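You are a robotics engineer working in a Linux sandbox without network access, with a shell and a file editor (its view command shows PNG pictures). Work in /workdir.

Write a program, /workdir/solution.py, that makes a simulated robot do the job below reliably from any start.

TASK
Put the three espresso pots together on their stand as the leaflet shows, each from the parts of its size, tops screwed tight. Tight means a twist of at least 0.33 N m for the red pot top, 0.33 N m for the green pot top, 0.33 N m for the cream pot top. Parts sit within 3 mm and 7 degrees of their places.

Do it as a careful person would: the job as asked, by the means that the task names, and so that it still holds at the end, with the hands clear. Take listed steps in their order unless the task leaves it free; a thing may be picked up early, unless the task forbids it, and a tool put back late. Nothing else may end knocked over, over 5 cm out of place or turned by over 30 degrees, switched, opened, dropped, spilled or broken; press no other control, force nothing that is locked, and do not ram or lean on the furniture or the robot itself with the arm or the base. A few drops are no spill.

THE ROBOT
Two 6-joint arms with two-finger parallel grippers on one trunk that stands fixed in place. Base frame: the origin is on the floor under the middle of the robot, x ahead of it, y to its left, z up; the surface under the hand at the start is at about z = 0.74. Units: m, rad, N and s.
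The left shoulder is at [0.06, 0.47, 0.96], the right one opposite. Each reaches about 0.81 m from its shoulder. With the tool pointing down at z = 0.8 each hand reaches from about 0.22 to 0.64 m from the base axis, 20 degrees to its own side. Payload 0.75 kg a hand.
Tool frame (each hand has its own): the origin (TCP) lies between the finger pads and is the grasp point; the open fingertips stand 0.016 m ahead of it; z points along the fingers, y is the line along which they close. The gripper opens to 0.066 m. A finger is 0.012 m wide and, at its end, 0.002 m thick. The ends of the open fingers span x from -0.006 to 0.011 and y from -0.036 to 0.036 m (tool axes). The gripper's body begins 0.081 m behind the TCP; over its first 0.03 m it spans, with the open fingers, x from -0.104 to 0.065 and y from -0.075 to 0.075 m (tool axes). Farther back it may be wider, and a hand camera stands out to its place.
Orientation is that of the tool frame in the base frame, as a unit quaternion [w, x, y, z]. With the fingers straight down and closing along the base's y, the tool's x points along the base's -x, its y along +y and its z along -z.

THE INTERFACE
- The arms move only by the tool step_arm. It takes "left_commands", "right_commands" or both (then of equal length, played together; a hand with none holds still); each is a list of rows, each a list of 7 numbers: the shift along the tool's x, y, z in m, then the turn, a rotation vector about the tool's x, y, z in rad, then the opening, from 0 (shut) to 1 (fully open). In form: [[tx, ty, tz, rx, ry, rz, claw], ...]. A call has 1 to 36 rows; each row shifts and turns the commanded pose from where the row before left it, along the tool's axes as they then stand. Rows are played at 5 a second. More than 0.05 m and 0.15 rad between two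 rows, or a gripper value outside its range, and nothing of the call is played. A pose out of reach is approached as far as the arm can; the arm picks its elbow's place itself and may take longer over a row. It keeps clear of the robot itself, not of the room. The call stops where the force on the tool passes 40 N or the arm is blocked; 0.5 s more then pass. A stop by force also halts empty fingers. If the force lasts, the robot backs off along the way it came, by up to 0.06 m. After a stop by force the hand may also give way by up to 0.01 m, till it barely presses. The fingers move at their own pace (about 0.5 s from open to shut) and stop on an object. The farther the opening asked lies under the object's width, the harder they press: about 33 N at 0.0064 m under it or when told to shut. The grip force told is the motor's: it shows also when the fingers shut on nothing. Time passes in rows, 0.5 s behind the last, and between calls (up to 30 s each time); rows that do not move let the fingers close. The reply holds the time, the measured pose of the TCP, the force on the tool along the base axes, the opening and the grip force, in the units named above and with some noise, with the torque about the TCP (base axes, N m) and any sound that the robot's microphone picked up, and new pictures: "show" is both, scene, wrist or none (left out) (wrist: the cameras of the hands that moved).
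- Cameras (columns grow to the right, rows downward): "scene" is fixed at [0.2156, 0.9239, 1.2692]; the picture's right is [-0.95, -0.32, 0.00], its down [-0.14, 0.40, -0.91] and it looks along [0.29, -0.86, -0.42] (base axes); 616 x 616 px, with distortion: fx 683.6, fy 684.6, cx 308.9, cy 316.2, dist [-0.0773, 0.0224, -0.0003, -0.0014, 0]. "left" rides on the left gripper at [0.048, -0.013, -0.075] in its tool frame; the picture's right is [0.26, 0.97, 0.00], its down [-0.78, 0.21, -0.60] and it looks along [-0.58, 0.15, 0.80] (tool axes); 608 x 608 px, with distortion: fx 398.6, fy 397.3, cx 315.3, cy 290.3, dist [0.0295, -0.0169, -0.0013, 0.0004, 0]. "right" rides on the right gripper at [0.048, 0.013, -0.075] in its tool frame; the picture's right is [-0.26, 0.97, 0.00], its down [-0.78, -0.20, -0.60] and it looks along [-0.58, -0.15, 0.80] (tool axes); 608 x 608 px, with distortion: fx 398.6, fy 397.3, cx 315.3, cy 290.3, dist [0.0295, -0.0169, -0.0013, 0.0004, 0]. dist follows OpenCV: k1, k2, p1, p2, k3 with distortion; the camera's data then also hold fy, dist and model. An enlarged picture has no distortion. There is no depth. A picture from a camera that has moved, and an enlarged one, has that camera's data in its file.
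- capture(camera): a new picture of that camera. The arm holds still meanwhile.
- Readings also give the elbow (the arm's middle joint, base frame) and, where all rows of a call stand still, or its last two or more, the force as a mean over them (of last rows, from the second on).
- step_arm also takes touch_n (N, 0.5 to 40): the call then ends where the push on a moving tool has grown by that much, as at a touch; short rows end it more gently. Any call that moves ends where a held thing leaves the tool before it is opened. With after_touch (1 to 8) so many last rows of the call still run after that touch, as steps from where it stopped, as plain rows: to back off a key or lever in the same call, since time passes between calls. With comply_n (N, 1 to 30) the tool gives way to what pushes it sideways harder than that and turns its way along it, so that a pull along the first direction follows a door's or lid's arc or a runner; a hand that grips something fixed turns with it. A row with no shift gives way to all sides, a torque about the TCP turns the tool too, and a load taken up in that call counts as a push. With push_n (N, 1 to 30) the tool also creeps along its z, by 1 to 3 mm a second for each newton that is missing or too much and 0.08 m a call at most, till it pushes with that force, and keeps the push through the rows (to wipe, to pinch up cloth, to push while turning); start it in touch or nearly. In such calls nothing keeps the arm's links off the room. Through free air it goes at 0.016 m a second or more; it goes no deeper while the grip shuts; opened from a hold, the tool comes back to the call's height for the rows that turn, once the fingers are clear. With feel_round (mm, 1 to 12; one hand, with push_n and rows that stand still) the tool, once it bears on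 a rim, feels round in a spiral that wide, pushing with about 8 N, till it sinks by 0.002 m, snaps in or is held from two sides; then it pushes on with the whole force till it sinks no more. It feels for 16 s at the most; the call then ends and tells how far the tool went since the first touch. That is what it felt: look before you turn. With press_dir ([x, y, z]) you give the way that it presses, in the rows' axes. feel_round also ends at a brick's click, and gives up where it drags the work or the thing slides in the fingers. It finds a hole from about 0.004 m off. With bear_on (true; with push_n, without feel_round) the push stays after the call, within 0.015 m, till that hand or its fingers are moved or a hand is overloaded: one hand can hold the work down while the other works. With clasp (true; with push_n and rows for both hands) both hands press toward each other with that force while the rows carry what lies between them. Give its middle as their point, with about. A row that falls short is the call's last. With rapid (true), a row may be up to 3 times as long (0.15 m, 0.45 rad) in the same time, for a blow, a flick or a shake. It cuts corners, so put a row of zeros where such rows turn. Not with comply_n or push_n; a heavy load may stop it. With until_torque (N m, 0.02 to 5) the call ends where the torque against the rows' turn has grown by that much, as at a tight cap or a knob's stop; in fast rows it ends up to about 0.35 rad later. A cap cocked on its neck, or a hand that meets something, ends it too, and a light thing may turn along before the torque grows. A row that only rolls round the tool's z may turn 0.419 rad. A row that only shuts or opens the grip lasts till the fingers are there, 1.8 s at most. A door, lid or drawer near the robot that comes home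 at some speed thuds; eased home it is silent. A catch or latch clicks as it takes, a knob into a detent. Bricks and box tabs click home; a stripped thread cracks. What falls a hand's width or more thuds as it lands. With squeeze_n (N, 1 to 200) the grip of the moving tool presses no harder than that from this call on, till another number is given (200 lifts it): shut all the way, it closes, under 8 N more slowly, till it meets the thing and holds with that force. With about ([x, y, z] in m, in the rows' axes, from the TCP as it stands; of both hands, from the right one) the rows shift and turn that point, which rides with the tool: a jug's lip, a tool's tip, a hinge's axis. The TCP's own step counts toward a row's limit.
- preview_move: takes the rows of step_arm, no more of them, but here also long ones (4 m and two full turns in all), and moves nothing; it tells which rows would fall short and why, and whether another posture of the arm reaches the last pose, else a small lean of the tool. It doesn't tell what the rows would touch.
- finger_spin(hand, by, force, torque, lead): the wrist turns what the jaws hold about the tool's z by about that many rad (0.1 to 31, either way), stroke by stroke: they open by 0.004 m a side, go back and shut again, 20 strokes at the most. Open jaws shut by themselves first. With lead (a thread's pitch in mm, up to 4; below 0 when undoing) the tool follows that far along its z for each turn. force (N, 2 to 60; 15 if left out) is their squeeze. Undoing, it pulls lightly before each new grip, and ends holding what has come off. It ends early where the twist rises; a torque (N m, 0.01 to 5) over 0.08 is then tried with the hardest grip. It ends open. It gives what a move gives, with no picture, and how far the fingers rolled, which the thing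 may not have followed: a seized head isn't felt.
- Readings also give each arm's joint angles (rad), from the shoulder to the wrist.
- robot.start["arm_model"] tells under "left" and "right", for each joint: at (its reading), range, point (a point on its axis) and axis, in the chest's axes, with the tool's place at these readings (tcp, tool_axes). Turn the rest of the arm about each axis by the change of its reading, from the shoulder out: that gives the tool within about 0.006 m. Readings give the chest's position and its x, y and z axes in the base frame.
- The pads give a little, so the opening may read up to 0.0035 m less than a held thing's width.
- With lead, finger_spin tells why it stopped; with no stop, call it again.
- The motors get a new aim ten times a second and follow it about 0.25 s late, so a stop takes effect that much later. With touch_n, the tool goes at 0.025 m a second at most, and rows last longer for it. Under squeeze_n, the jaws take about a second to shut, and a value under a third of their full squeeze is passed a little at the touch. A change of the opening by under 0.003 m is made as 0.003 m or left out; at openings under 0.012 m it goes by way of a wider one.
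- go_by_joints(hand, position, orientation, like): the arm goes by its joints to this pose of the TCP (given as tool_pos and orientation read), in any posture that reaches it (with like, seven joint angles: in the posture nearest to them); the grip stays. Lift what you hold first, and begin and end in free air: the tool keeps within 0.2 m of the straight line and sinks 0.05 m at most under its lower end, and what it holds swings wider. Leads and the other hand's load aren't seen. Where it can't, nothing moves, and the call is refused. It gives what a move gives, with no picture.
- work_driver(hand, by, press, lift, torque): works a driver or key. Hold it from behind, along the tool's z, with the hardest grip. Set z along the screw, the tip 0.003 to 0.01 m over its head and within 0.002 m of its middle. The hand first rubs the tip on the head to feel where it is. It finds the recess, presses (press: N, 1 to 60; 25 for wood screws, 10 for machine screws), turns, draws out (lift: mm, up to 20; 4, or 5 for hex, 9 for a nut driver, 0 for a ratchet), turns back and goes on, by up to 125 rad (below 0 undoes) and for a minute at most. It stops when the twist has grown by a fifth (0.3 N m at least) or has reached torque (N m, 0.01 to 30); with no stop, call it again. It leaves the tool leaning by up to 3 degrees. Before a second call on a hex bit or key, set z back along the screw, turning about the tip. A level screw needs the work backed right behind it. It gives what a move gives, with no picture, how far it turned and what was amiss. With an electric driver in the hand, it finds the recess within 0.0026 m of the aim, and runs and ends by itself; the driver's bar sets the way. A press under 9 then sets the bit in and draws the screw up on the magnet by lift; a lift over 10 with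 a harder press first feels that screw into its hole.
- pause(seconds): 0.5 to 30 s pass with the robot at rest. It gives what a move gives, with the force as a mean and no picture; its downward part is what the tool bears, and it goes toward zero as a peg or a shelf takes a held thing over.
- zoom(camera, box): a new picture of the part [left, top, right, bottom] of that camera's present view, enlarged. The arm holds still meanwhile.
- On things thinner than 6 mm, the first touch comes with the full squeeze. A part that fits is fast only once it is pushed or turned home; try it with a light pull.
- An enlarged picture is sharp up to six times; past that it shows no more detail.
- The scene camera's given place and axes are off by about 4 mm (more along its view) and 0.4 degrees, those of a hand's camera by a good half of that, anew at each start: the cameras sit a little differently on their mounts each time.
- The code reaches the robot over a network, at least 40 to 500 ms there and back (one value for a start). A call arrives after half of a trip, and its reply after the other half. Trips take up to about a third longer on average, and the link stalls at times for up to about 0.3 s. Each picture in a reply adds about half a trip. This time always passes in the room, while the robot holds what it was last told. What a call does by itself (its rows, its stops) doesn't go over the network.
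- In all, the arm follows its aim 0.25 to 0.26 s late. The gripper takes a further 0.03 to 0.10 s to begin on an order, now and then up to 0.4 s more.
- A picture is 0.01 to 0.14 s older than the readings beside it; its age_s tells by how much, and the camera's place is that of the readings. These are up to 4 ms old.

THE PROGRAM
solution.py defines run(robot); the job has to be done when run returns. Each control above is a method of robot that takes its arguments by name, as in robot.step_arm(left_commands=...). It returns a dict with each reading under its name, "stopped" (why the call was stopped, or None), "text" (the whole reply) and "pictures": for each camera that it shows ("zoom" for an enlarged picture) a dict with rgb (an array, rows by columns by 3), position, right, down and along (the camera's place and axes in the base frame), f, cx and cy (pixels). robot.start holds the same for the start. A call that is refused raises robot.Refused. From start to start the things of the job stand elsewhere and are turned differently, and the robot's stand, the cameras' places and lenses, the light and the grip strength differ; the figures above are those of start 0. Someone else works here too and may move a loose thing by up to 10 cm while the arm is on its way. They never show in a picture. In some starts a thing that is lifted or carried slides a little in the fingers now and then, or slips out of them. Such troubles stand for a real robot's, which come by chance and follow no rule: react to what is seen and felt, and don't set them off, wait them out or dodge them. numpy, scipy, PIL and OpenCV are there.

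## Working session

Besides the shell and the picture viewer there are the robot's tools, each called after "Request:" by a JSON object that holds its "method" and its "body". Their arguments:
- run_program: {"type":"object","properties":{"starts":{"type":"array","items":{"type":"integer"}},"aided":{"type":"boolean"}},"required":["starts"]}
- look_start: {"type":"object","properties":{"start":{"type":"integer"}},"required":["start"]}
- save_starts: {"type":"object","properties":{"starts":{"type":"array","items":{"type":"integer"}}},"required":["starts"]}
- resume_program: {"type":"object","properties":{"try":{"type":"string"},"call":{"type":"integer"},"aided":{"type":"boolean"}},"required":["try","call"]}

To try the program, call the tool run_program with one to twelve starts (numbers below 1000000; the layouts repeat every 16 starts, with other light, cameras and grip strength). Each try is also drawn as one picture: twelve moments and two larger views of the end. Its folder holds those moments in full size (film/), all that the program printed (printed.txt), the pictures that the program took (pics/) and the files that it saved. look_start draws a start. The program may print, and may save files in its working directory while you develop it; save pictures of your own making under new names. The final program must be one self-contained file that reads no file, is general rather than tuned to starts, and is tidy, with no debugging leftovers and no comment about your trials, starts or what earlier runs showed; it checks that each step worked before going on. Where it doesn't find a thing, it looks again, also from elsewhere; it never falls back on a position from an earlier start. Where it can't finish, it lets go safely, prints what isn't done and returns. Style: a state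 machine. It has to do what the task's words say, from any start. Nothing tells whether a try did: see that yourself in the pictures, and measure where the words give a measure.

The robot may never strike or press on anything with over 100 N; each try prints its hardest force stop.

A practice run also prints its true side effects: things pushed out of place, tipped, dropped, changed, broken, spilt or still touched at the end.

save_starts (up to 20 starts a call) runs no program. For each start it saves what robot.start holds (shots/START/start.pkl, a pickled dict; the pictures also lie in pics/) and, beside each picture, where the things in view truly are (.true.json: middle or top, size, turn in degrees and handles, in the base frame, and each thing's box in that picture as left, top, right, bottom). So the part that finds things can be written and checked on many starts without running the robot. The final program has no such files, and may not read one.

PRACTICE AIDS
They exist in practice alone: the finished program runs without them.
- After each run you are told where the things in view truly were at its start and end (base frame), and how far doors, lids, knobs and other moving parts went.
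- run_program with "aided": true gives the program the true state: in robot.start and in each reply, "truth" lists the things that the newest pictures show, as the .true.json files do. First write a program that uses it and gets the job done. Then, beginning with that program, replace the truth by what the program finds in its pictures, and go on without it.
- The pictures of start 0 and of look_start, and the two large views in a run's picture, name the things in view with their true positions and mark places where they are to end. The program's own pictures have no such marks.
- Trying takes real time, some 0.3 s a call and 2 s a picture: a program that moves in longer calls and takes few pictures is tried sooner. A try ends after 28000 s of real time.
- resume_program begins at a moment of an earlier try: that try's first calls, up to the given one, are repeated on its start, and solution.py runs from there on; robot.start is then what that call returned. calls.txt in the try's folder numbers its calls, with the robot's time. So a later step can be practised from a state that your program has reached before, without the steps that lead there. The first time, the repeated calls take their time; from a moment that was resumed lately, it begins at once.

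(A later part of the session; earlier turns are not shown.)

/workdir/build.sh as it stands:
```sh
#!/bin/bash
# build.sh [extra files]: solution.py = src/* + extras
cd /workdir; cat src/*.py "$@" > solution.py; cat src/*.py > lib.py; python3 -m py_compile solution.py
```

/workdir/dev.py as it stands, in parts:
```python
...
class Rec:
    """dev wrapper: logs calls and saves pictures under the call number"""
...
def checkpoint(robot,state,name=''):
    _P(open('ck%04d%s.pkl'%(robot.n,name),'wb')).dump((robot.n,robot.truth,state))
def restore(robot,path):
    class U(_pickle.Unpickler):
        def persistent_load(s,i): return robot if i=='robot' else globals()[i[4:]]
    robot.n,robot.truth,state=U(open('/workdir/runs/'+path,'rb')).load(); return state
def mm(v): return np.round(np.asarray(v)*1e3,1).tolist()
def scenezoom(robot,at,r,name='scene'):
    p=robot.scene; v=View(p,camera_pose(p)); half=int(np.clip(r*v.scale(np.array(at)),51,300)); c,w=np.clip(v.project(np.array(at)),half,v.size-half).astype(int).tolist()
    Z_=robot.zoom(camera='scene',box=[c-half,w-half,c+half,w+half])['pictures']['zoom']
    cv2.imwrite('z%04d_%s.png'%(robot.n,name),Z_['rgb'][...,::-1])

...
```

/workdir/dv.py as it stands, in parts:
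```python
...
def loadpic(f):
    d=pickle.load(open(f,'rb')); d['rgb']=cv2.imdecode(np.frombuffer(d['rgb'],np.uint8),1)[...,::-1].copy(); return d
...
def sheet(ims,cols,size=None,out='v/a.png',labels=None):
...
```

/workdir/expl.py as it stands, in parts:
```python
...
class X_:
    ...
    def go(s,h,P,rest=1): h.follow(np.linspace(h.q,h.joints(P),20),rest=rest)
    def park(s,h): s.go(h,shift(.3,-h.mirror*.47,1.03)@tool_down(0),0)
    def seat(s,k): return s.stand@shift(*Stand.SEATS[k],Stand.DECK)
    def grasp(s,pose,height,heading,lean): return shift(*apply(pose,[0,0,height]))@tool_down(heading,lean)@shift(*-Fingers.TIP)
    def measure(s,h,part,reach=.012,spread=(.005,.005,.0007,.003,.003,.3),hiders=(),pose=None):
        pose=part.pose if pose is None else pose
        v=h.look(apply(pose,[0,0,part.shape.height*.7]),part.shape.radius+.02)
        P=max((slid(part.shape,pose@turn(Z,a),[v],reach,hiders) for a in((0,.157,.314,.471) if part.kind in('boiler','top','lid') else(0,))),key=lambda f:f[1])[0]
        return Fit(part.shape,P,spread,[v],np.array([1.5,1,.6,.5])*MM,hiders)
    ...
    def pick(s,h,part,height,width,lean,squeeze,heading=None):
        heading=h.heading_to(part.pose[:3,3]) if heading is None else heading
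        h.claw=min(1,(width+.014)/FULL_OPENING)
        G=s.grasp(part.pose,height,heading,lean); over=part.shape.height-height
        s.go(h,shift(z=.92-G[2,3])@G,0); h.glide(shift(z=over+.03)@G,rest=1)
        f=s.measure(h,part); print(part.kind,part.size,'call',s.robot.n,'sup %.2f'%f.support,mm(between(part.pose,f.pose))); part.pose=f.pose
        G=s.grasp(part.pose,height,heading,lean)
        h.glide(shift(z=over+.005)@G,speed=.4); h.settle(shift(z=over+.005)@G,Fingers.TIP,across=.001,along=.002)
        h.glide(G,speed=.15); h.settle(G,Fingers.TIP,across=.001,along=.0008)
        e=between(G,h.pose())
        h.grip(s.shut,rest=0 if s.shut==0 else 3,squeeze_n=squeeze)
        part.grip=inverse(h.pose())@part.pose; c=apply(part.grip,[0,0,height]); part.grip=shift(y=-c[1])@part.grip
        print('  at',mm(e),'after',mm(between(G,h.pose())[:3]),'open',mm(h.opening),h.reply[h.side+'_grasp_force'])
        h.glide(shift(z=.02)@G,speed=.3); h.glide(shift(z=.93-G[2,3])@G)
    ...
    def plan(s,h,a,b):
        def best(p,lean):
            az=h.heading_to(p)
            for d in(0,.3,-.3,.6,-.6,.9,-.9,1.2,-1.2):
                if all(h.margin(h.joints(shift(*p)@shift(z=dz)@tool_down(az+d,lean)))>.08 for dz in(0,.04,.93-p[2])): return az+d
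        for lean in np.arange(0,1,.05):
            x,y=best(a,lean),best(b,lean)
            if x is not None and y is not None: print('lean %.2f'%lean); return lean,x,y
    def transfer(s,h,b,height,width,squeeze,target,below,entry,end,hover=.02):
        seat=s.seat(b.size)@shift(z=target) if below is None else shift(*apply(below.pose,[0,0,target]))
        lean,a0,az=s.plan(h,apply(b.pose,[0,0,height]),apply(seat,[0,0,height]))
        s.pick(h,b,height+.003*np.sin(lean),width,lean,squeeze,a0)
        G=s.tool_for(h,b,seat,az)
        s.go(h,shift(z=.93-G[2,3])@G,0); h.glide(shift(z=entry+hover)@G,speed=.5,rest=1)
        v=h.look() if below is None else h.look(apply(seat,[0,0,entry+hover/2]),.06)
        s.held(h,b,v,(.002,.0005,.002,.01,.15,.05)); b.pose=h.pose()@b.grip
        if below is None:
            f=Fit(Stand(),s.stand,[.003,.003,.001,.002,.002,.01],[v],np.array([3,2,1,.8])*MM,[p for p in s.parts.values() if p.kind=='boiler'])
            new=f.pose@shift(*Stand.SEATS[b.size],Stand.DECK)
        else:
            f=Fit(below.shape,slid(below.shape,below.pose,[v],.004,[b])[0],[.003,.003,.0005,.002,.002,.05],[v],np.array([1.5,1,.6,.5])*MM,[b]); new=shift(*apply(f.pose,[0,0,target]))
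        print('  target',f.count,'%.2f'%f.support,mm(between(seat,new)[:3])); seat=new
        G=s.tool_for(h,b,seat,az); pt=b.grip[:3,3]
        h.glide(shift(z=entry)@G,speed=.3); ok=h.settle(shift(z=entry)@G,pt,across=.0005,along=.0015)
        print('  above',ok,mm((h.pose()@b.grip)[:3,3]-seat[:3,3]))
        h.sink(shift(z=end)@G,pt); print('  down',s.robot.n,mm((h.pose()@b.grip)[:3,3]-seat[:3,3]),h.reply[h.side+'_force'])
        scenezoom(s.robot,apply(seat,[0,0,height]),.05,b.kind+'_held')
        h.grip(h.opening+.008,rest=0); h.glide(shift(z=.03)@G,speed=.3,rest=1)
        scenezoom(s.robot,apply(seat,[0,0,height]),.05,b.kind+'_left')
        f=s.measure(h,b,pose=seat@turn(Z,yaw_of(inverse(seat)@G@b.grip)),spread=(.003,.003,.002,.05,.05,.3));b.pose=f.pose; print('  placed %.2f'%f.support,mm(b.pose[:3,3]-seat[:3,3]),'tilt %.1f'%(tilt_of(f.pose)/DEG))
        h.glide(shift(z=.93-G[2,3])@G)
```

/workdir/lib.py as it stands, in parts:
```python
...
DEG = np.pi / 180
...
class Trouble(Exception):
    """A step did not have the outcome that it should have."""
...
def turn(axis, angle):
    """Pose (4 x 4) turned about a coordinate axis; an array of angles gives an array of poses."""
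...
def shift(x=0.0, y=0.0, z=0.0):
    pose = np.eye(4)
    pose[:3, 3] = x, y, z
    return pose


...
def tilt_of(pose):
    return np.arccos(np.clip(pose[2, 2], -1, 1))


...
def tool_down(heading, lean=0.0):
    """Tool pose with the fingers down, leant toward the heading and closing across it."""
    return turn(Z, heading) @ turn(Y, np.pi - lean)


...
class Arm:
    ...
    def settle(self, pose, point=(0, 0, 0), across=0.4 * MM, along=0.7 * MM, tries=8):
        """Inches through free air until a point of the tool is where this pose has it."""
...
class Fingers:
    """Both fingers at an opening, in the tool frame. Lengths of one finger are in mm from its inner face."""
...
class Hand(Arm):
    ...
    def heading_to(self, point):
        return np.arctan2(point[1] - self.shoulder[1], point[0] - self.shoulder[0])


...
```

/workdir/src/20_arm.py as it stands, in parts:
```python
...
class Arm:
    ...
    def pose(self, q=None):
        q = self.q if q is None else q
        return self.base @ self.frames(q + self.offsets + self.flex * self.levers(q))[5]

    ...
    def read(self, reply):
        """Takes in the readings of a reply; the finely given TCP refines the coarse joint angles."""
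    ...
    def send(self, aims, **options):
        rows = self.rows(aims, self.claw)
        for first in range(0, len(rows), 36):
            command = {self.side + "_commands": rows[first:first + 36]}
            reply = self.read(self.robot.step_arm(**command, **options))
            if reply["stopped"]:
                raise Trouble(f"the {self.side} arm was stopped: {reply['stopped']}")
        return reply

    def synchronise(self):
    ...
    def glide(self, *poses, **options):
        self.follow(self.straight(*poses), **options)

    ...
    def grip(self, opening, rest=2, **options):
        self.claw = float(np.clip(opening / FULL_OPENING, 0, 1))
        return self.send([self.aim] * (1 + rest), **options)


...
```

View /workdir/runs/013_start0/film.png

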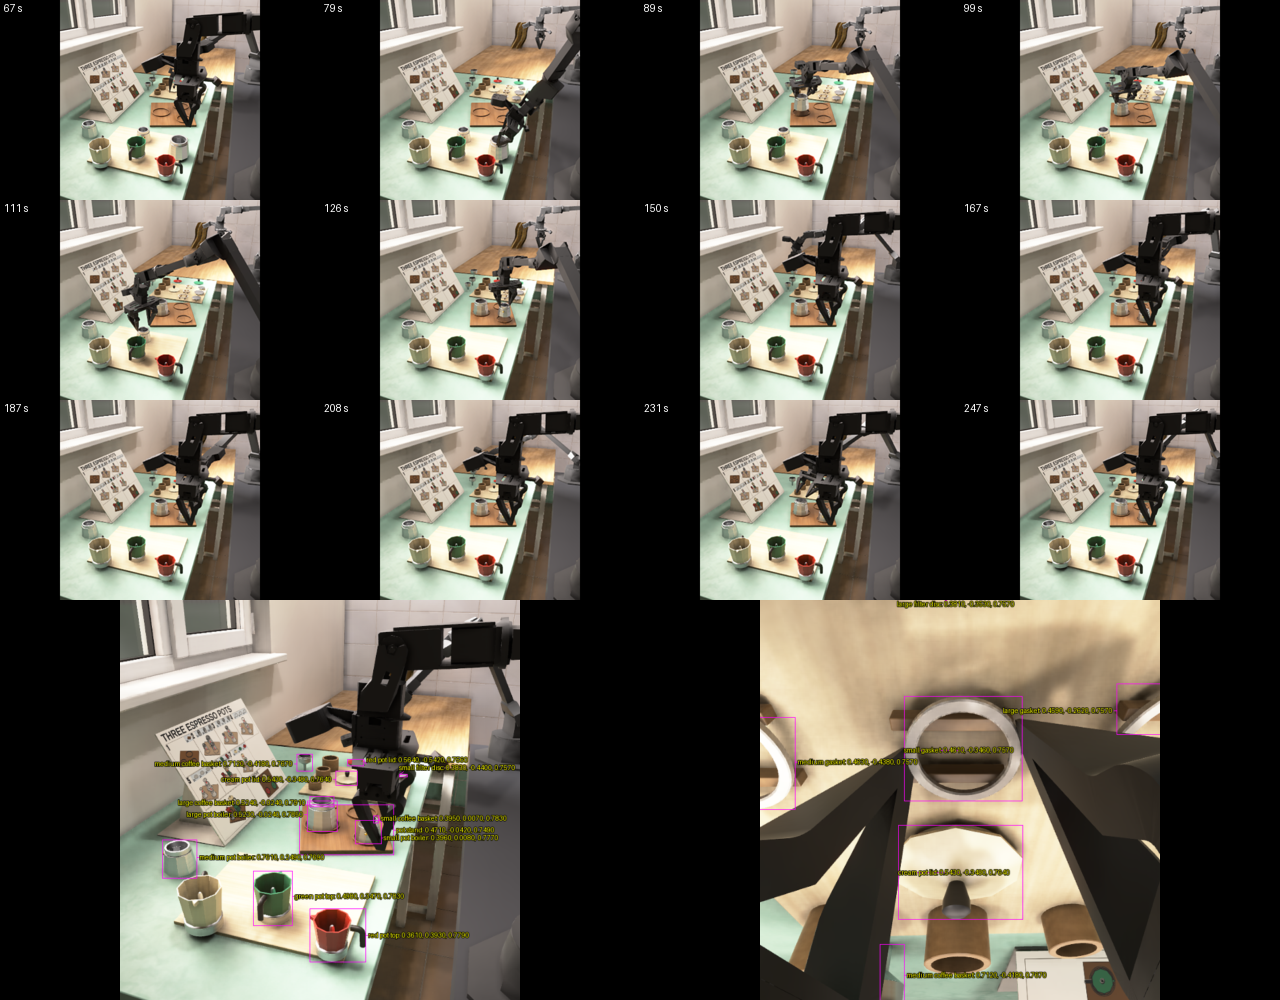

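```bash
cd /workdir; python3 - <<'EOF'
s=open('src/20_arm.py').read()
s=s.replace('''            if reply["stopped"]:
                raise Trouble(f"the {self.side} arm was stopped: {reply['stopped']}")
''','''            if reply["stopped"]:
                self.aim, self.trim, self.rising[1] = self.q.copy(), np.zeros(6), True
                raise Trouble(f"the {self.side} arm was stopped: {reply['stopped']}")
''')
open('src/20_arm.py','w').write(s)
s=open('expl.py').read()
s=s.replace("    shut=0\n","    shut=0;wall=0;held_view=None\n")
s=s.replace("@tool_down(heading,lean)@shift(*-Fingers.TIP)","@tool_down(heading,lean)@shift(y=s.wall)@shift(*-Fingers.TIP)")
s=s.replace("        h.grip(s.shut,rest=0 if s.shut==0 else 3,squeeze_n=squeeze)\n","        try: h.grip(s.shut,rest=0,squeeze_n=squeeze)\n        except Trouble as e: print(e)\n")
s=s.replace("part.grip=shift(y=-c[1])@part.grip","part.grip=shift(y=-c[1]-s.wall)@part.grip")
s=s.replace("(.002,.0005,.002,.01,.15,.05));","(.002,.0005,.002,.01,.15,.05) if not s.wall else (.003,.001,.003,.1,.1,.1));")
s=s.replace("h.grip(h.opening+.008,rest=0)","h.grip(max(h.opening+.008,.013),rest=0)")
open('expl.py','w').write(s)
EOF
cat > exp.py <<'EOF'
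def run(robot):
    robot=Rec(robot); s=restore(robot,'013_start0/ck0174.pkl'); robot.scene=s.scene
    P=s.parts; h=s.hands[1]
    for k in (0,2):
        s.shut=(.045+.008*k-.003,0,0)[k]; s.wall=(0,0,.0202+.004*k)[k]
        b=P['gasket',k]
        try: s.transfer(h,b,(-.0005,0,.0012)[k],(.045+.008*k,0,.002)[k],(200,0,10)[k],P['basket',k].shape.height-.0035,P['basket',k],.007,0)
        except Trouble as e: print(e); h.claw=1; h.glide(shift(z=.05)@h.pose())
        checkpoint(robot,s)
    s.shut=0;s.wall=0
    for k in (0,2):
        b=P['disc',k]; s.transfer(h,b,.0015,.045+.008*k,5,.0005,P['gasket',k],.007,0)
        checkpoint(robot,s)
    s.park(h); checkpoint(robot,s)
EOF
./build.sh dev.py expl.py exp.py
```

```text
(no output)
```

Request:
{"method": "resume_program", "body": {"try": "013_start0", "call": 138}}

```text
start 0: the program ran to its end; ended at 320 s after 99 calls; force stops 1, the hardest at 40 N; side effects: none; picture: runs/014_start0/film.png
truly, at the start (base frame, m): pot stand middle [0.471, -0.042, 0.749], turned -71.0 degrees; small pot boiler middle [0.518, 0.223, 0.773], turned -152.0 degrees; small coffee basket middle [0.712, -0.334, 0.763], turned -54.0 degrees; small gasket middle [0.459, -0.348, 0.757], turned -91.0 degrees; small filter disc middle [0.377, -0.434, 0.757], turned -91.0 degrees; red pot lid middle [0.564, -0.542, 0.756], turned -92.0 degrees; medium pot boiler middle [0.761, 0.249, 0.769], turned 99.0 degrees; medium coffee basket middle [0.712, -0.418, 0.767], turned 77.0 degrees; medium gasket middle [0.457, -0.436, 0.757], turned -91.0 degrees; medium filter disc middle [0.38, -0.258, 0.757], turned -91.0 degrees; green pot lid middle [0.414, -0.554, 0.756], turned 140.0 degrees; large pot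 boiler middle [0.358, 0.27, 0.781], turned -4.0 degrees; large coffee basket middle [0.755, -0.571, 0.771], turned 111.0 degrees; large gasket middle [0.46, -0.26, 0.757], turned -91.0 degrees; large filter disc middle [0.379, -0.346, 0.757], turned -91.0 degrees; cream pot lid middle [0.541, -0.349, 0.764], turned -91.0 degrees
truly, at the end (base frame, m): pot stand middle [0.471, -0.042, 0.749], turned -71.0 degrees; small pot boiler middle [0.396, 0.008, 0.777], turned -178.0 degrees; small coffee basket middle [0.395, 0.008, 0.783], turned -4.0 degrees; red pot lid middle [0.564, -0.542, 0.756], turned -92.0 degrees; medium pot boiler middle [0.761, 0.249, 0.769], turned 99.0 degrees; medium coffee basket middle [0.712, -0.418, 0.767], turned 77.0 degrees; medium gasket middle [0.457, -0.436, 0.757], turned -91.0 degrees; medium filter disc middle [0.38, -0.259, 0.757], turned -91.0 degrees; green pot lid middle [0.414, -0.554, 0.756], turned 140.0 degrees; large pot boiler middle [0.523, -0.024, 0.785], turned -51.0 degrees; large coffee basket middle [0.755, -0.571, 0.771], turned 111.0 degrees; large gasket middle [0.523, -0.024, 0.82], turned -110.0 degrees; large filter disc middle [0.523, -0.025, 0.821], turned -102.0 degrees; cream pot lid middle [0.54, -0.35, 0.764], turned -91.0 degrees; red pot top middle [0.361, 0.393, 0.779], turned 179.0 degrees; green pot top middle [0.498, 0.347, 0.783], turned 90.0 degrees
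lean 0.10
the right arm was stopped: stopped in row 11 (right hand): the force on the tool passed its limit at 40 N (the readings are from after the stop); the commanded pose is now the measured one
lean 0.45
gasket 2 call 180 sup 0.77 [2.6, -0.0, 0.1, 0.3, 0.1, 0.2]
  at [0.6, -0.3, 0.7, -1.4, -3.6, -4.7] after [-4.0, 3.7, -3.2] open 4.6 8.9
  held 195 sup 0.38 [0.8, 0.1, -0.1, 46.5, 35.5, -22.0] tilt 4.0 open 4.6
  target 126 0.29 [-1.7, -1.7, 0.1]
  above True [0.4, -0.3, 7.7]
  down 201 [1.8, 0.1, 8.7] [13.4, 13.4, -2.5]
  placed 0.79 [1.4, 0.6, -1.6] tilt 0.1
lean 0.00
disc 0 call 210 sup 0.72 [3.0, -1.0, -2.1, 0.2, 0.8, -0.2]
  at [0.9, 0.1, -0.1, -0.8, 10.3, 1.9] after [1.0, -0.3, 0.0] open 43.7 6.5
  held 222 sup 0.63 [0.2, -0.2, -0.2, 1.5, -42.3, 2.2] tilt 2.9 open 43.7
  target 42 0.64 [1.9, -0.1, 0.0]
  above False [0.1, 0.5, 6.5]
  down 235 [1.2, -0.4, 1.2] [-9.1, -1.9, 15.1]
  placed 0.85 [2.7, 2.0, -2.7] tilt 0.4
lean 0.40
disc 2 call 244 sup 0.83 [2.6, -0.2, -1.0, 0.1, 0.1, -0.2]
  at [0.6, 0.5, 0.0, -5.0, -1.6, -2.1] after [-0.4, 0.3, -0.7] open 59.3 6.6
  held 255 sup 0.81 [0.3, -0.2, -0.5, -0.4, -6.8, 4.6] tilt 0.7 open 59.3
  target 58 0.35 [-0.3, -0.6, -0.1]
  above False [0.4, 0.5, 4.7]
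  down 266 [0.5, 0.8, 4.7] [-9.0, -9.2, 6.2]
  placed 0.78 [0.3, 0.4, -0.5] tilt 0.3
```

Request:
{"method": "resume_program", "body": {"try": "013_start0", "call": 174}}

```text
start 0: the program crashed; ended at 353 s after 101 calls; force stops 0; side effects: none; picture: runs/015_start0/film.png
truly, at the start (base frame, m): pot stand middle [0.471, -0.042, 0.749], turned -71.0 degrees; small pot boiler middle [0.518, 0.223, 0.773], turned -152.0 degrees; small coffee basket middle [0.712, -0.334, 0.763], turned -54.0 degrees; small gasket middle [0.459, -0.348, 0.757], turned -91.0 degrees; small filter disc middle [0.377, -0.434, 0.757], turned -91.0 degrees; red pot lid middle [0.564, -0.542, 0.756], turned -92.0 degrees; medium pot boiler middle [0.761, 0.249, 0.769], turned 99.0 degrees; medium coffee basket middle [0.712, -0.418, 0.767], turned 77.0 degrees; medium gasket middle [0.457, -0.436, 0.757], turned -91.0 degrees; medium filter disc middle [0.38, -0.258, 0.757], turned -91.0 degrees; green pot lid middle [0.414, -0.554, 0.756], turned 140.0 degrees; large pot boiler middle [0.358, 0.27, 0.781], turned -4.0 degrees; large coffee basket middle [0.755, -0.571, 0.771], turned 111.0 degrees; large gasket middle [0.46, -0.26, 0.757], turned -91.0 degrees; large filter disc middle [0.379, -0.346, 0.757], turned -91.0 degrees; cream pot lid middle [0.541, -0.349, 0.764], turned -91.0 degrees
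truly, at the end (base frame, m): pot stand middle [0.471, -0.042, 0.749], turned -71.0 degrees; small pot boiler middle [0.396, 0.008, 0.777], turned -178.0 degrees; small coffee basket middle [0.395, 0.008, 0.783], turned -4.0 degrees; small gasket middle [0.474, -0.375, 0.758], turned 135.0 degrees; small filter disc middle [0.471, -0.384, 0.754], turned 125.0 degrees; red pot lid middle [0.564, -0.542, 0.756], turned -92.0 degrees; medium pot boiler middle [0.761, 0.249, 0.769], turned 99.0 degrees; medium coffee basket middle [0.712, -0.418, 0.767], turned 77.0 degrees; medium filter disc middle [0.38, -0.259, 0.757], turned -91.0 degrees; large pot boiler middle [0.523, -0.024, 0.785], turned -51.0 degrees; large coffee basket middle [0.524, -0.025, 0.791], turned -178.0 degrees; large gasket middle [0.525, -0.024, 0.822], turned -111.0 degrees; large filter disc middle [0.384, -0.35, 0.757], turned -93.0 degrees; cream pot lid middle [0.541, -0.349, 0.764], turned -91.0 degrees; red pot top middle [0.361, 0.393, 0.779], turned 179.0 degrees; green pot top middle [0.498, 0.347, 0.783], turned 90.0 degrees
lean 0.10
gasket 0 call 177 sup 0.85 [1.9, -0.2, -0.1, -0.1, 0.3, 0.0]
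  at [0.4, 0.4, -0.4, 7.2, 7.0, 2.3] after [0.6, -0.2, -0.5] open 47.3 30.9
the right arm was stopped: stopped in row 4 (right hand): the held thing left the tool; the commanded pose is now the measured one
lean 0.45
gasket 2 call 200 sup 0.77 [1.8, -0.3, 0.1, 0.2, 0.0, 0.1]
  at [0.2, 0.1, 0.8, 1.8, -1.5, -1.3] after [-0.7, -0.3, -1.3] open 4.2 10.9
  held 210 sup 0.37 [2.3, -0.2, -1.4, 22.4, 8.6, -10.8] tilt 1.7 open 4.2
  target 130 0.48 [0.7, -1.0, -0.1]
  above False [-0.1, -0.1, 4.9]
  down 221 [0.4, 0.2, 5.5] [-7.1, -5.5, 6.5]
  placed 0.57 [1.1, 0.6, 0.4] tilt 2.4
lean 0.00
disc 0 call 230 sup 0.72 [4.0, -1.8, -2.1, 0.2, 0.8, -0.3]
  at [0.5, -0.0, 0.1, -4.1, 12.2, 0.7] after [-0.4, 0.1, 0.2] open 43.9 5.9
  held 247 sup 0.82 [0.1, -0.3, 0.0, -0.2, 0.7, -0.1] tilt 1.1 open 43.9
  target 54 0.75 [-0.4, 1.1, 0.1]
  above True [0.2, 0.1, 5.7]
  down 253 [1.1, 0.2, 1.0] [-5.0, -1.6, 16.9]
  placed 0.22 [5.9, -5.1, 0.5] tilt 0.7
lean 0.45
disc 2 call 262 sup 0.80 [3.2, -0.5, -0.8, 0.2, 0.0, -0.2]
  at [0.1, 0.2, -0.5, 7.7, -7.4, -1.4] after [0.3, 0.2, -0.4] open 59.3 6.3
Traceback (most recent call last):
  File "solution.py", line 876, in run
    b=P['disc',k]; s.transfer(h,b,.0015,.045+.008*k,5,.0005,P['gasket',k],.007,0)
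                   ~~~~~~~~~~^^^^^^^^^^^^^^^^^^^^^^^^^^^^^^^^^^^^^^^^^^^^^^^^^^^^
  File "solution.py", line 847, in transfer
    s.go(h,shift(z=.93-G[2,3])@G,0); h.glide(shift(z=entry+hover)@G,speed=.5,rest=1)
    ~~~~^^^^^^^^^^^^^^^^^^^^^^^^^^^
  File "solution.py", line 802, in go
    def go(s,h,P,rest=1): h.follow(np.linspace(h.q,h.joints(P),20),rest=rest)
                          ~~~~~~~~^^^^^^^^^^^^^^^^^^^^^^^^^^^^^^^^^^^^^^^^^^^
  File "solution.py", line 236, in follow
    self.send(aims + aims[-1:] * rest)
    ~~~~~~~~~^^^^^^^^^^^^^^^^^^^^^^^^^
  File "solution.py", line 740, in _logged
    try: return _send(self,aims,**o)
                ~~~~~^^^^^^^^^^^^^^^
  File "solution.py", line 203, in send
    raise Trouble(f"the {self.side} arm was stopped: {reply['stopped']}")
<run_path>.Trouble: the right arm was stopped: stopped in row 1 (right hand): the held thing left the tool; the commanded pose is now the measured one
```

```bash
cd /workdir; cat > zs.py <<'EOF'
from dv import *
run=sys.argv[1] if len(sys.argv)>1 else sorted(glob.glob('runs/*'))[-1]
a,b=(int(sys.argv[2]),int(sys.argv[3])) if len(sys.argv)>3 else (0,9999)
fs=sorted([f for f in glob.glob(run+'/z[0-9]*.png')+glob.glob(run+'/p[0-9]*.pkl') if a<=int(os.path.basename(f)[1:5])<=b],key=lambda f:os.path.basename(f)[1:5])
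if len(sys.argv)>4: fs=[f for f in fs if os.path.basename(f)[0] in sys.argv[4]]
n=len(fs);c=6 if n>16 else 5 if n>12 else 4
sheet([np.array(Image.open(f).convert('RGB')) if f.endswith('png') else loadpic(f)['rgb'] for f in fs],c,1600//c,labels=[f.split('/')[-1][:-4] for f in fs])
EOF
python3 zs.py; ls runs/015*|grep ck
```

```text
ck0197.pkl
ck0227.pkl
ck0259.pkl
```

View /workdir/v/a.png

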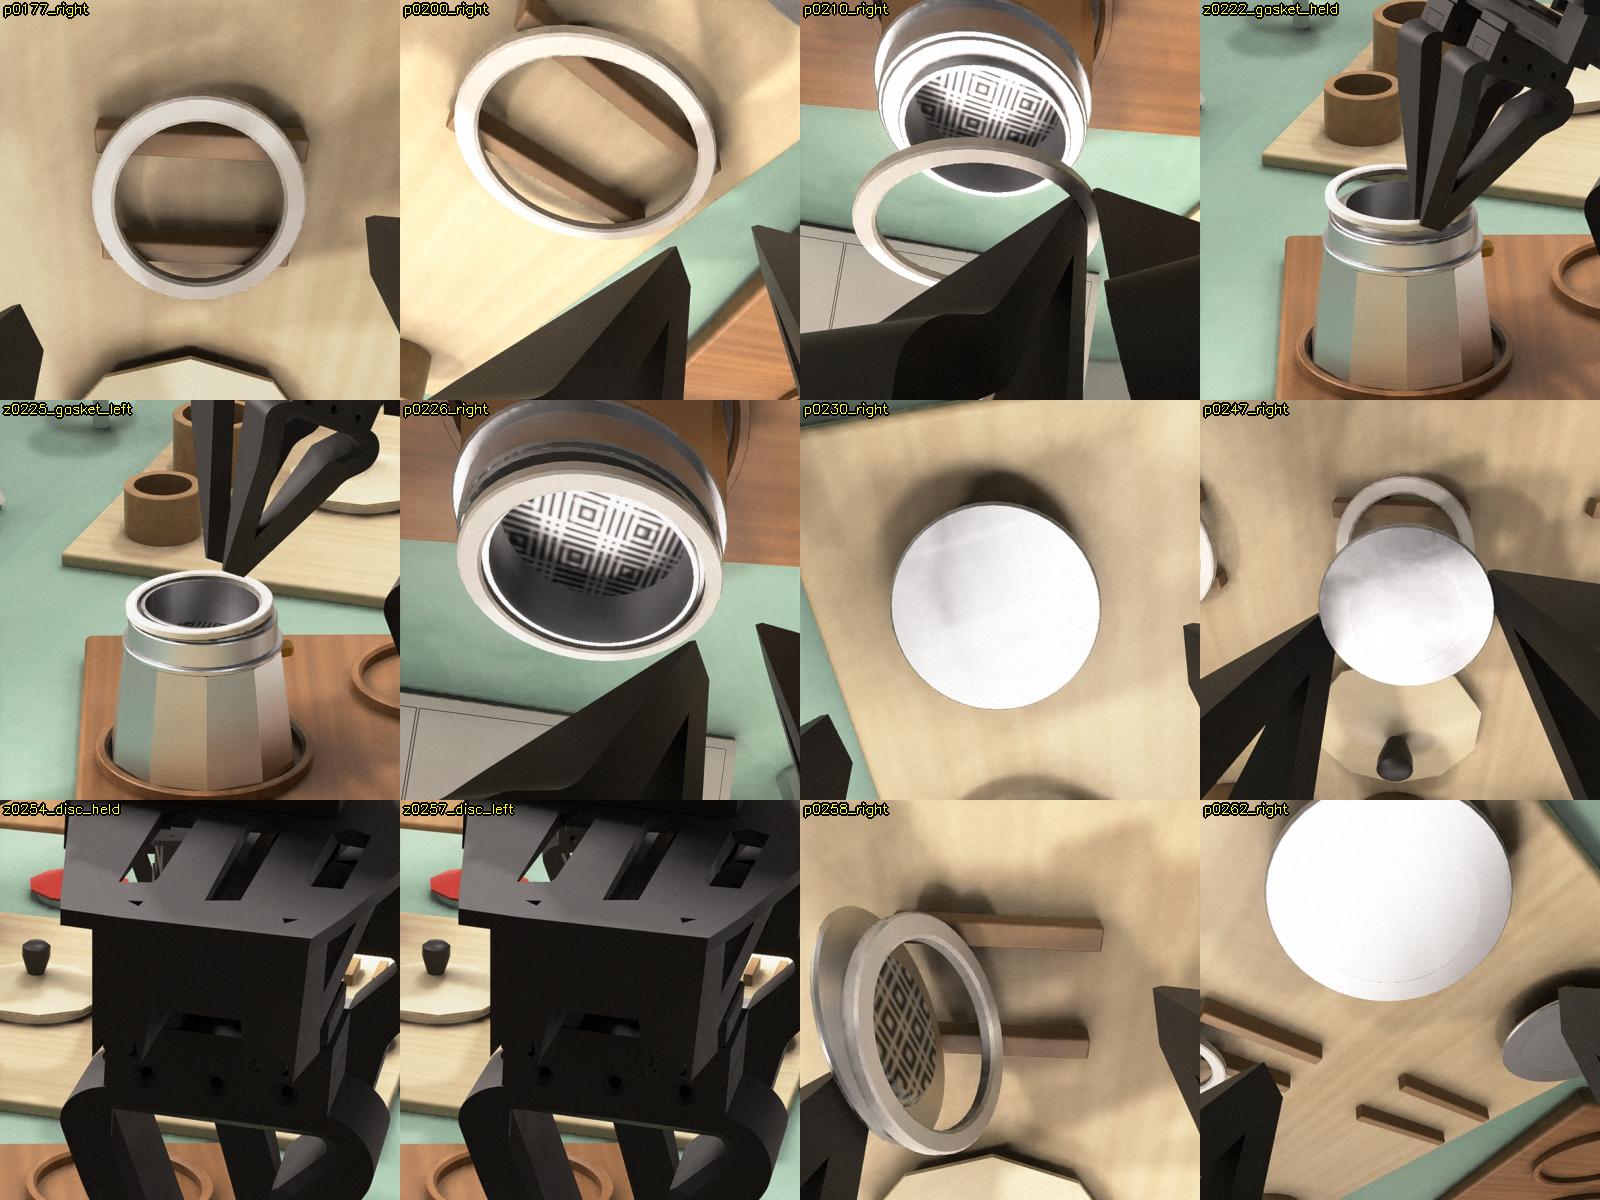

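```bash
cd /workdir; python3 - <<'EOF'
s=open('expl.py').read()
s=s.replace("spread=(.005,.005,.0007,","spread=(.005,.005,.002,")
s+='''    def spin_to(s,h,centre,angle,n=6):
        P=h.pose(); return [shift(*centre)@turn(Z,angle*k/n)@shift(*-np.array(centre))@P for k in range(1,n+1)]
    def pinch(s,h,boiler,heading,lean):
        h.claw=1; G=s.grasp(boiler.pose,boiler.shape.height-.002+.0048*np.sin(lean),heading,lean)
        h.glide(shift(z=.025)@G); h.settle(shift(z=.02)@G,Fingers.TIP,across=.001,along=.004); h.glide(G,speed=.2); h.settle(G,Fingers.TIP,across=.001,along=.001)
        h.grip(0,rest=0,squeeze_n=6); print('  pinch',mm(h.opening)); h.grip(.066,rest=0); h.glide(shift(z=.035)@G,speed=.4,rest=1)
'''
open('expl.py','w').write(s)
EOF
cat > exp.py <<'EOF'
def run(robot):
    robot=Rec(robot); s=restore(robot,'013_start0/ck0174.pkl'); robot.scene=s.scene
    P=s.parts; h=s.hands[1]
    for k in (0,2):
        s.wall=.0202+.004*k; b=P['gasket',k]
        s.transfer(h,b,.0008,.002,10,P['basket',k].shape.height-.0035,P['basket',k],.008,0)
    checkpoint(robot,s); s.wall=0
    for k in (0,2):
        b=P['disc',k]; s.transfer(h,b,-.0005,.045+.008*k,8,.0005,P['gasket',k],.008,0)
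        checkpoint(robot,s)
        az=h.heading_to(b.pose[:3,3]); lean=(.15,0,.55)[k]
        for d in ((0,1.5),0,(-.4,.4))[k]:
            s.pinch(h,P['boiler',k],az+d,lean)
            scenezoom(s.robot,b.pose[:3,3],.05,'pinched')
            f=s.measure(h,b,spread=(.003,.003,.002,.05,.05,.3)); print('  now',mm(f.pose[:3,3]-P['boiler',k].pose[:3,3]),tilt_of(f.pose)/DEG)
        h.glide(shift(z=.07)@h.pose())
    s.park(h); checkpoint(robot,s)
EOF
./build.sh dev.py expl.py exp.py
```

```text
(no output)
```

Request:
{"method": "resume_program", "body": {"try": "013_start0", "call": 174}}

```text
start 0: the program crashed; ended at 267 s after 29 calls; force stops 0; side effects: none; picture: runs/016_start0/film.png
truly, at the start (base frame, m): pot stand middle [0.471, -0.042, 0.749], turned -71.0 degrees; small pot boiler middle [0.518, 0.223, 0.773], turned -152.0 degrees; small coffee basket middle [0.712, -0.334, 0.763], turned -54.0 degrees; small gasket middle [0.459, -0.348, 0.757], turned -91.0 degrees; small filter disc middle [0.377, -0.434, 0.757], turned -91.0 degrees; red pot lid middle [0.564, -0.542, 0.756], turned -92.0 degrees; medium pot boiler middle [0.761, 0.249, 0.769], turned 99.0 degrees; medium coffee basket middle [0.712, -0.418, 0.767], turned 77.0 degrees; medium gasket middle [0.457, -0.436, 0.757], turned -91.0 degrees; medium filter disc middle [0.38, -0.258, 0.757], turned -91.0 degrees; green pot lid middle [0.414, -0.554, 0.756], turned 140.0 degrees; large pot boiler middle [0.358, 0.27, 0.781], turned -4.0 degrees; large coffee basket middle [0.755, -0.571, 0.771], turned 111.0 degrees; large gasket middle [0.46, -0.26, 0.757], turned -91.0 degrees; large filter disc middle [0.379, -0.346, 0.757], turned -91.0 degrees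; cream pot lid middle [0.541, -0.349, 0.764], turned -91.0 degrees
truly, at the end (base frame, m): pot stand middle [0.471, -0.042, 0.749], turned -71.0 degrees; small pot boiler middle [0.396, 0.008, 0.777], turned -178.0 degrees; small coffee basket middle [0.396, 0.008, 0.783], turned -3.0 degrees; small gasket middle [0.396, 0.008, 0.805], turned -52.0 degrees; medium pot boiler middle [0.761, 0.249, 0.769], turned 99.0 degrees; medium coffee basket middle [0.712, -0.418, 0.767], turned 77.0 degrees; large pot boiler middle [0.523, -0.024, 0.785], turned -51.0 degrees; large coffee basket middle [0.524, -0.024, 0.791], turned -178.0 degrees; cream pot lid middle [0.541, -0.349, 0.764], turned -91.0 degrees; red pot top middle [0.361, 0.393, 0.779], turned 179.0 degrees; green pot top middle [0.498, 0.347, 0.783], turned 90.0 degrees; cream pot top middle [0.611, 0.392, 0.787], turned -68.0 degrees; boiler board middle [0.506, 0.283, 0.744], turned -90.0 degrees; funnel board middle [0.501, -0.349, 0.765], turned -91.0 degrees; espresso pot set leaflet middle [0.811, -0.073, 0.873], turned -90.0 degrees
lean 0.10
gasket 0 call 177 sup 0.85 [1.9, -0.3, -0.2, 0.0, 0.1, 0.0]
  at [0.6, 0.6, 0.4, 1.5, -0.1, 0.8] after [0.9, 0.5, 0.2] open 4.6 10.6
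  held 193 sup 0.74 [-0.5, 0.3, -0.0, -21.5, -28.3, 2.2] tilt 2.0 open 4.7
  target 87 0.44 [-0.2, 0.7, -0.3]
  above True [-0.2, -0.1, 7.1]
  down 198 [0.0, 0.8, 4.8] [-2.8, -3.8, 5.8]
  placed 0.79 [-0.2, -0.0, 1.1] tilt 0.2
Traceback (most recent call last):
  File "solution.py", line 876, in run
    s.transfer(h,b,.0008,.002,10,P['basket',k].shape.height-.0035,P['basket',k],.008,0)
    ~~~~~~~~~~^^^^^^^^^^^^^^^^^^^^^^^^^^^^^^^^^^^^^^^^^^^^^^^^^^^^^^^^^^^^^^^^^^^^^^^^^
  File "solution.py", line 864, in transfer
    h.glide(shift(z=.93-G[2,3])@G)
    ~~~~~~~^^^^^^^^^^^^^^^^^^^^^^^
  File "solution.py", line 250, in glide
    self.follow(self.straight(*poses), **options)
    ~~~~~~~~~~~^^^^^^^^^^^^^^^^^^^^^^^^^^^^^^^^^^
  File "solution.py", line 229, in follow
    raise Trouble(f"a pose is out of the {self.side} arm's reach")
<run_path>.Trouble: a pose is out of the right arm's reach
```

```bash
cd /workdir; python3 zs.py; ls runs/016*|grep ck; head -20 runs/016*/printed.txt
```

```text
lean 0.10
gasket 0 call 177 sup 0.85 [1.9, -0.3, -0.2, 0.0, 0.1, 0.0]
  at [0.6, 0.6, 0.4, 1.5, -0.1, 0.8] after [0.9, 0.5, 0.2] open 4.6 10.6
  held 193 sup 0.74 [-0.5, 0.3, -0.0, -21.5, -28.3, 2.2] tilt 2.0 open 4.7
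  target 87 0.44 [-0.2, 0.7, -0.3]
  above True [-0.2, -0.1, 7.1]
  down 198 [0.0, 0.8, 4.8] [-2.8, -3.8, 5.8]
  placed 0.79 [-0.2, -0.0, 1.1] tilt 0.2
Traceback (most recent call last):
  File "solution.py", line 876, in run
    s.transfer(h,b,.0008,.002,10,P['basket',k].shape.height-.0035,P['basket',k],.008,0)
    ~~~~~~~~~~^^^^^^^^^^^^^^^^^^^^^^^^^^^^^^^^^^^^^^^^^^^^^^^^^^^^^^^^^^^^^^^^^^^^^^^^^
  File "solution.py", line 864, in transfer
    h.glide(shift(z=.93-G[2,3])@G)
    ~~~~~~~^^^^^^^^^^^^^^^^^^^^^^^
  File "solution.py", line 250, in glide
```

View /workdir/v/a.png

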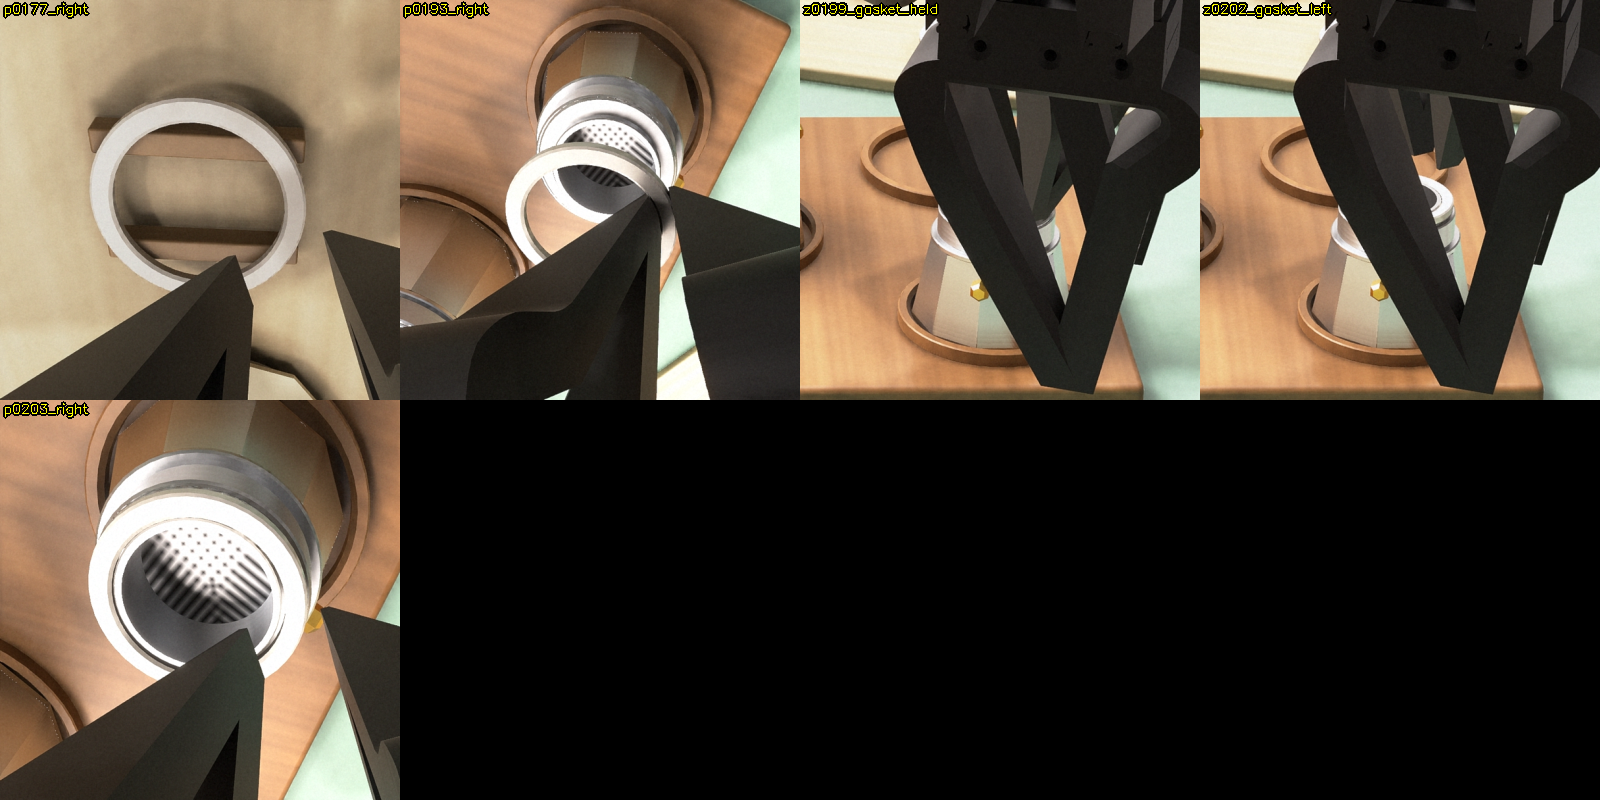

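```bash
cd /workdir; python3 - <<'EOF'
s=open('expl.py').read()
s=s.replace("tool_down(az+d,lean)))>.08 for dz","tool_down(az+d,lean)))>.15 for dz").replace("for lean in np.arange(0,1,.05):\n            x,y","for lean in np.arange(0,1.2,.05):\n            x,y")
open('expl.py','w').write(s)
s=open('exp.py').read()
s=s.replace("P=s.parts; h=s.hands[1]","P=s.parts; h=s.hands[0]; s.go(h,shift(.2,.62,1.03)@tool_down(.7)); h=s.hands[1]").replace("lean=(.15,0,.55)[k]","lean=(.2,0,.6)[k]").replace("((0,1.5),0,(-.4,.4))","((-.6,.6),0,(-.4,.4))")
open('exp.py','w').write(s)
EOF
./build.sh dev.py expl.py exp.py
```

```text
(no output)
```

Request:
{"method": "resume_program", "body": {"try": "013_start0", "call": 174}}

```text
start 0: the program ran to its end; ended at 445 s after 180 calls; force stops 0; side effects: none; picture: runs/017_start0/film.png
truly, at the start (base frame, m): pot stand middle [0.471, -0.042, 0.749], turned -71.0 degrees; small pot boiler middle [0.518, 0.223, 0.773], turned -152.0 degrees; small coffee basket middle [0.712, -0.334, 0.763], turned -54.0 degrees; small gasket middle [0.459, -0.348, 0.757], turned -91.0 degrees; small filter disc middle [0.377, -0.434, 0.757], turned -91.0 degrees; red pot lid middle [0.564, -0.542, 0.756], turned -92.0 degrees; medium pot boiler middle [0.761, 0.249, 0.769], turned 99.0 degrees; medium coffee basket middle [0.712, -0.418, 0.767], turned 77.0 degrees; medium gasket middle [0.457, -0.436, 0.757], turned -91.0 degrees; medium filter disc middle [0.38, -0.258, 0.757], turned -91.0 degrees; green pot lid middle [0.414, -0.554, 0.756], turned 140.0 degrees; large pot boiler middle [0.358, 0.27, 0.781], turned -4.0 degrees; large coffee basket middle [0.755, -0.571, 0.771], turned 111.0 degrees; large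 gasket middle [0.46, -0.26, 0.757], turned -91.0 degrees; large filter disc middle [0.379, -0.346, 0.757], turned -91.0 degrees; cream pot lid middle [0.541, -0.349, 0.764], turned -91.0 degrees
truly, at the end (base frame, m): pot stand middle [0.471, -0.042, 0.749], turned -71.0 degrees; red pot lid middle [0.564, -0.542, 0.756], turned -92.0 degrees; medium pot boiler middle [0.761, 0.249, 0.769], turned 99.0 degrees; medium coffee basket middle [0.712, -0.418, 0.767], turned 77.0 degrees; medium gasket middle [0.457, -0.436, 0.757], turned -91.0 degrees; medium filter disc middle [0.381, -0.258, 0.757], turned -91.0 degrees; green pot lid middle [0.414, -0.554, 0.756], turned 140.0 degrees; large pot boiler middle [0.523, -0.024, 0.785], turned -52.0 degrees; large coffee basket middle [0.523, -0.024, 0.791], turned -178.0 degrees; large gasket middle [0.524, -0.024, 0.821], turned -114.0 degrees; large filter disc middle [0.522, -0.025, 0.822], turned -122.0 degrees; cream pot lid middle [0.541, -0.349, 0.764], turned -91.0 degrees; red pot top middle [0.361, 0.393, 0.779], turned 179.0 degrees; green pot top middle [0.498, 0.347, 0.783], turned 90.0 degrees; cream pot top middle [0.611, 0.392, 0.787], turned -68.0 degrees; funnel board middle [0.501, -0.349, 0.765], turned -91.0 degrees
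lean 0.15
gasket 0 call 178 sup 0.86 [1.8, -0.2, -0.3, 0.1, 0.3, 0.0]
  at [-0.0, 0.1, 0.3, -6.1, 2.8, -6.5] after [0.5, 0.4, 0.3] open 4.7 10.4
  held 189 sup 0.72 [-0.1, 0.1, -1.4, 29.2, 3.8, -4.4] tilt 1.7 open 4.7
  target 86 0.49 [0.2, 0.7, -0.3]
  above True [0.3, -0.2, 7.1]
  down 193 [0.6, 0.5, 5.1] [4.8, 8.5, 12.9]
  placed 0.77 [-0.3, -0.3, 1.1] tilt 0.1
lean 0.45
gasket 2 call 202 sup 0.76 [2.5, -0.2, -0.1, 0.1, 0.3, 0.1]
  at [-0.4, 0.7, -0.4, 3.5, 1.5, -1.9] after [3.9, -2.0, 0.0] open 4.4 10.6
  held 214 sup 0.70 [1.8, -0.3, -1.9, 36.7, 24.6, -18.4] tilt 3.1 open 4.4
  target 126 0.37 [0.0, -0.6, -0.0]
  above False [0.7, 0.1, 4.5]
  down 225 [0.6, 0.1, 4.8] [-2.5, -2.8, 6.4]
  placed 0.56 [1.1, 0.6, 0.4] tilt 2.6
lean 0.15
disc 0 call 234 sup 0.85 [3.8, -0.0, -2.6, 0.1, 0.3, -0.1]
  at [0.8, -0.6, -0.3, 5.5, 4.5, 4.2] after [2.4, 0.2, -0.2] open 44.1 7.9
  held 248 sup 0.76 [-1.5, -0.3, -0.9, -3.8, -4.1, 14.9] tilt 0.2 open 44.1
  target 53 0.38 [0.7, -0.1, 0.1]
  above False [-0.2, 0.3, 5.6]
  down 259 [0.1, 0.5, 4.6] [1.2, 1.2, 6.0]
  placed 0.77 [-0.1, 0.9, -0.7] tilt 1.0
  pinch 45.4
  now [0.7, 0.6, 48.7] 1.1523553621336728
  pinch 45.4
  now [-0.3, 0.7, 51.3] 0.4896349630373922
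lean 0.45
disc 2 call 299 sup 0.80 [3.5, 0.7, -0.8, 0.8, 0.4, -0.2]
  at [0.4, -0.1, 0.6, -0.9, -0.5, -0.7] after [0.1, -0.0, -0.1] open 59.7 7.4
  held 308 sup 0.78 [0.0, -0.2, -0.4, 0.2, -4.4, -2.3] tilt 0.2 open 59.7
  target 62 0.34 [-1.8, -1.2, -0.1]
  above False [0.5, -0.3, 4.7]
  down 319 [0.4, 0.2, 4.0] [-15.5, -13.9, 2.3]
  placed 0.80 [0.2, 0.4, -1.0] tilt 0.2
  pinch 61.2
  now [1.0, 0.1, 66.4] 0.16611456046094583
  pinch 61.2
  now [-0.2, 2.2, 66.7] 0.20402858645468067
```

```bash
cd /workdir; python3 zs.py runs/017_start0 225 999; ls runs/017*|grep ck; head -20 runs/017*/printed.txt
```

```text
ck0231.pkl
ck0265.pkl
ck0325.pkl
ck0354.pkl
lean 0.15
gasket 0 call 178 sup 0.86 [1.8, -0.2, -0.3, 0.1, 0.3, 0.0]
  at [-0.0, 0.1, 0.3, -6.1, 2.8, -6.5] after [0.5, 0.4, 0.3] open 4.7 10.4
  held 189 sup 0.72 [-0.1, 0.1, -1.4, 29.2, 3.8, -4.4] tilt 1.7 open 4.7
  target 86 0.49 [0.2, 0.7, -0.3]
  above True [0.3, -0.2, 7.1]
  down 193 [0.6, 0.5, 5.1] [4.8, 8.5, 12.9]
  placed 0.77 [-0.3, -0.3, 1.1] tilt 0.1
lean 0.45
gasket 2 call 202 sup 0.76 [2.5, -0.2, -0.1, 0.1, 0.3, 0.1]
  at [-0.4, 0.7, -0.4, 3.5, 1.5, -1.9] after [3.9, -2.0, 0.0] open 4.4 10.6
  held 214 sup 0.70 [1.8, -0.3, -1.9, 36.7, 24.6, -18.4] tilt 3.1 open 4.4
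  target 126 0.37 [0.0, -0.6, -0.0]
  above False [0.7, 0.1, 4.5]
  down 225 [0.6, 0.1, 4.8] [-2.5, -2.8, 6.4]
  placed 0.56 [1.1, 0.6, 0.4] tilt 2.6
lean 0.15
disc 0 call 234 sup 0.85 [3.8, -0.0, -2.6, 0.1, 0.3, -0.1]
  at [0.8, -0.6, -0.3, 5.5, 4.5, 4.2] after [2.4, 0.2, -0.2] open 44.1 7.9
  held 248 sup 0.76 [-1.5, -0.3, -0.9, -3.8, -4.1, 14.9] tilt 0.2 open 44.1
```

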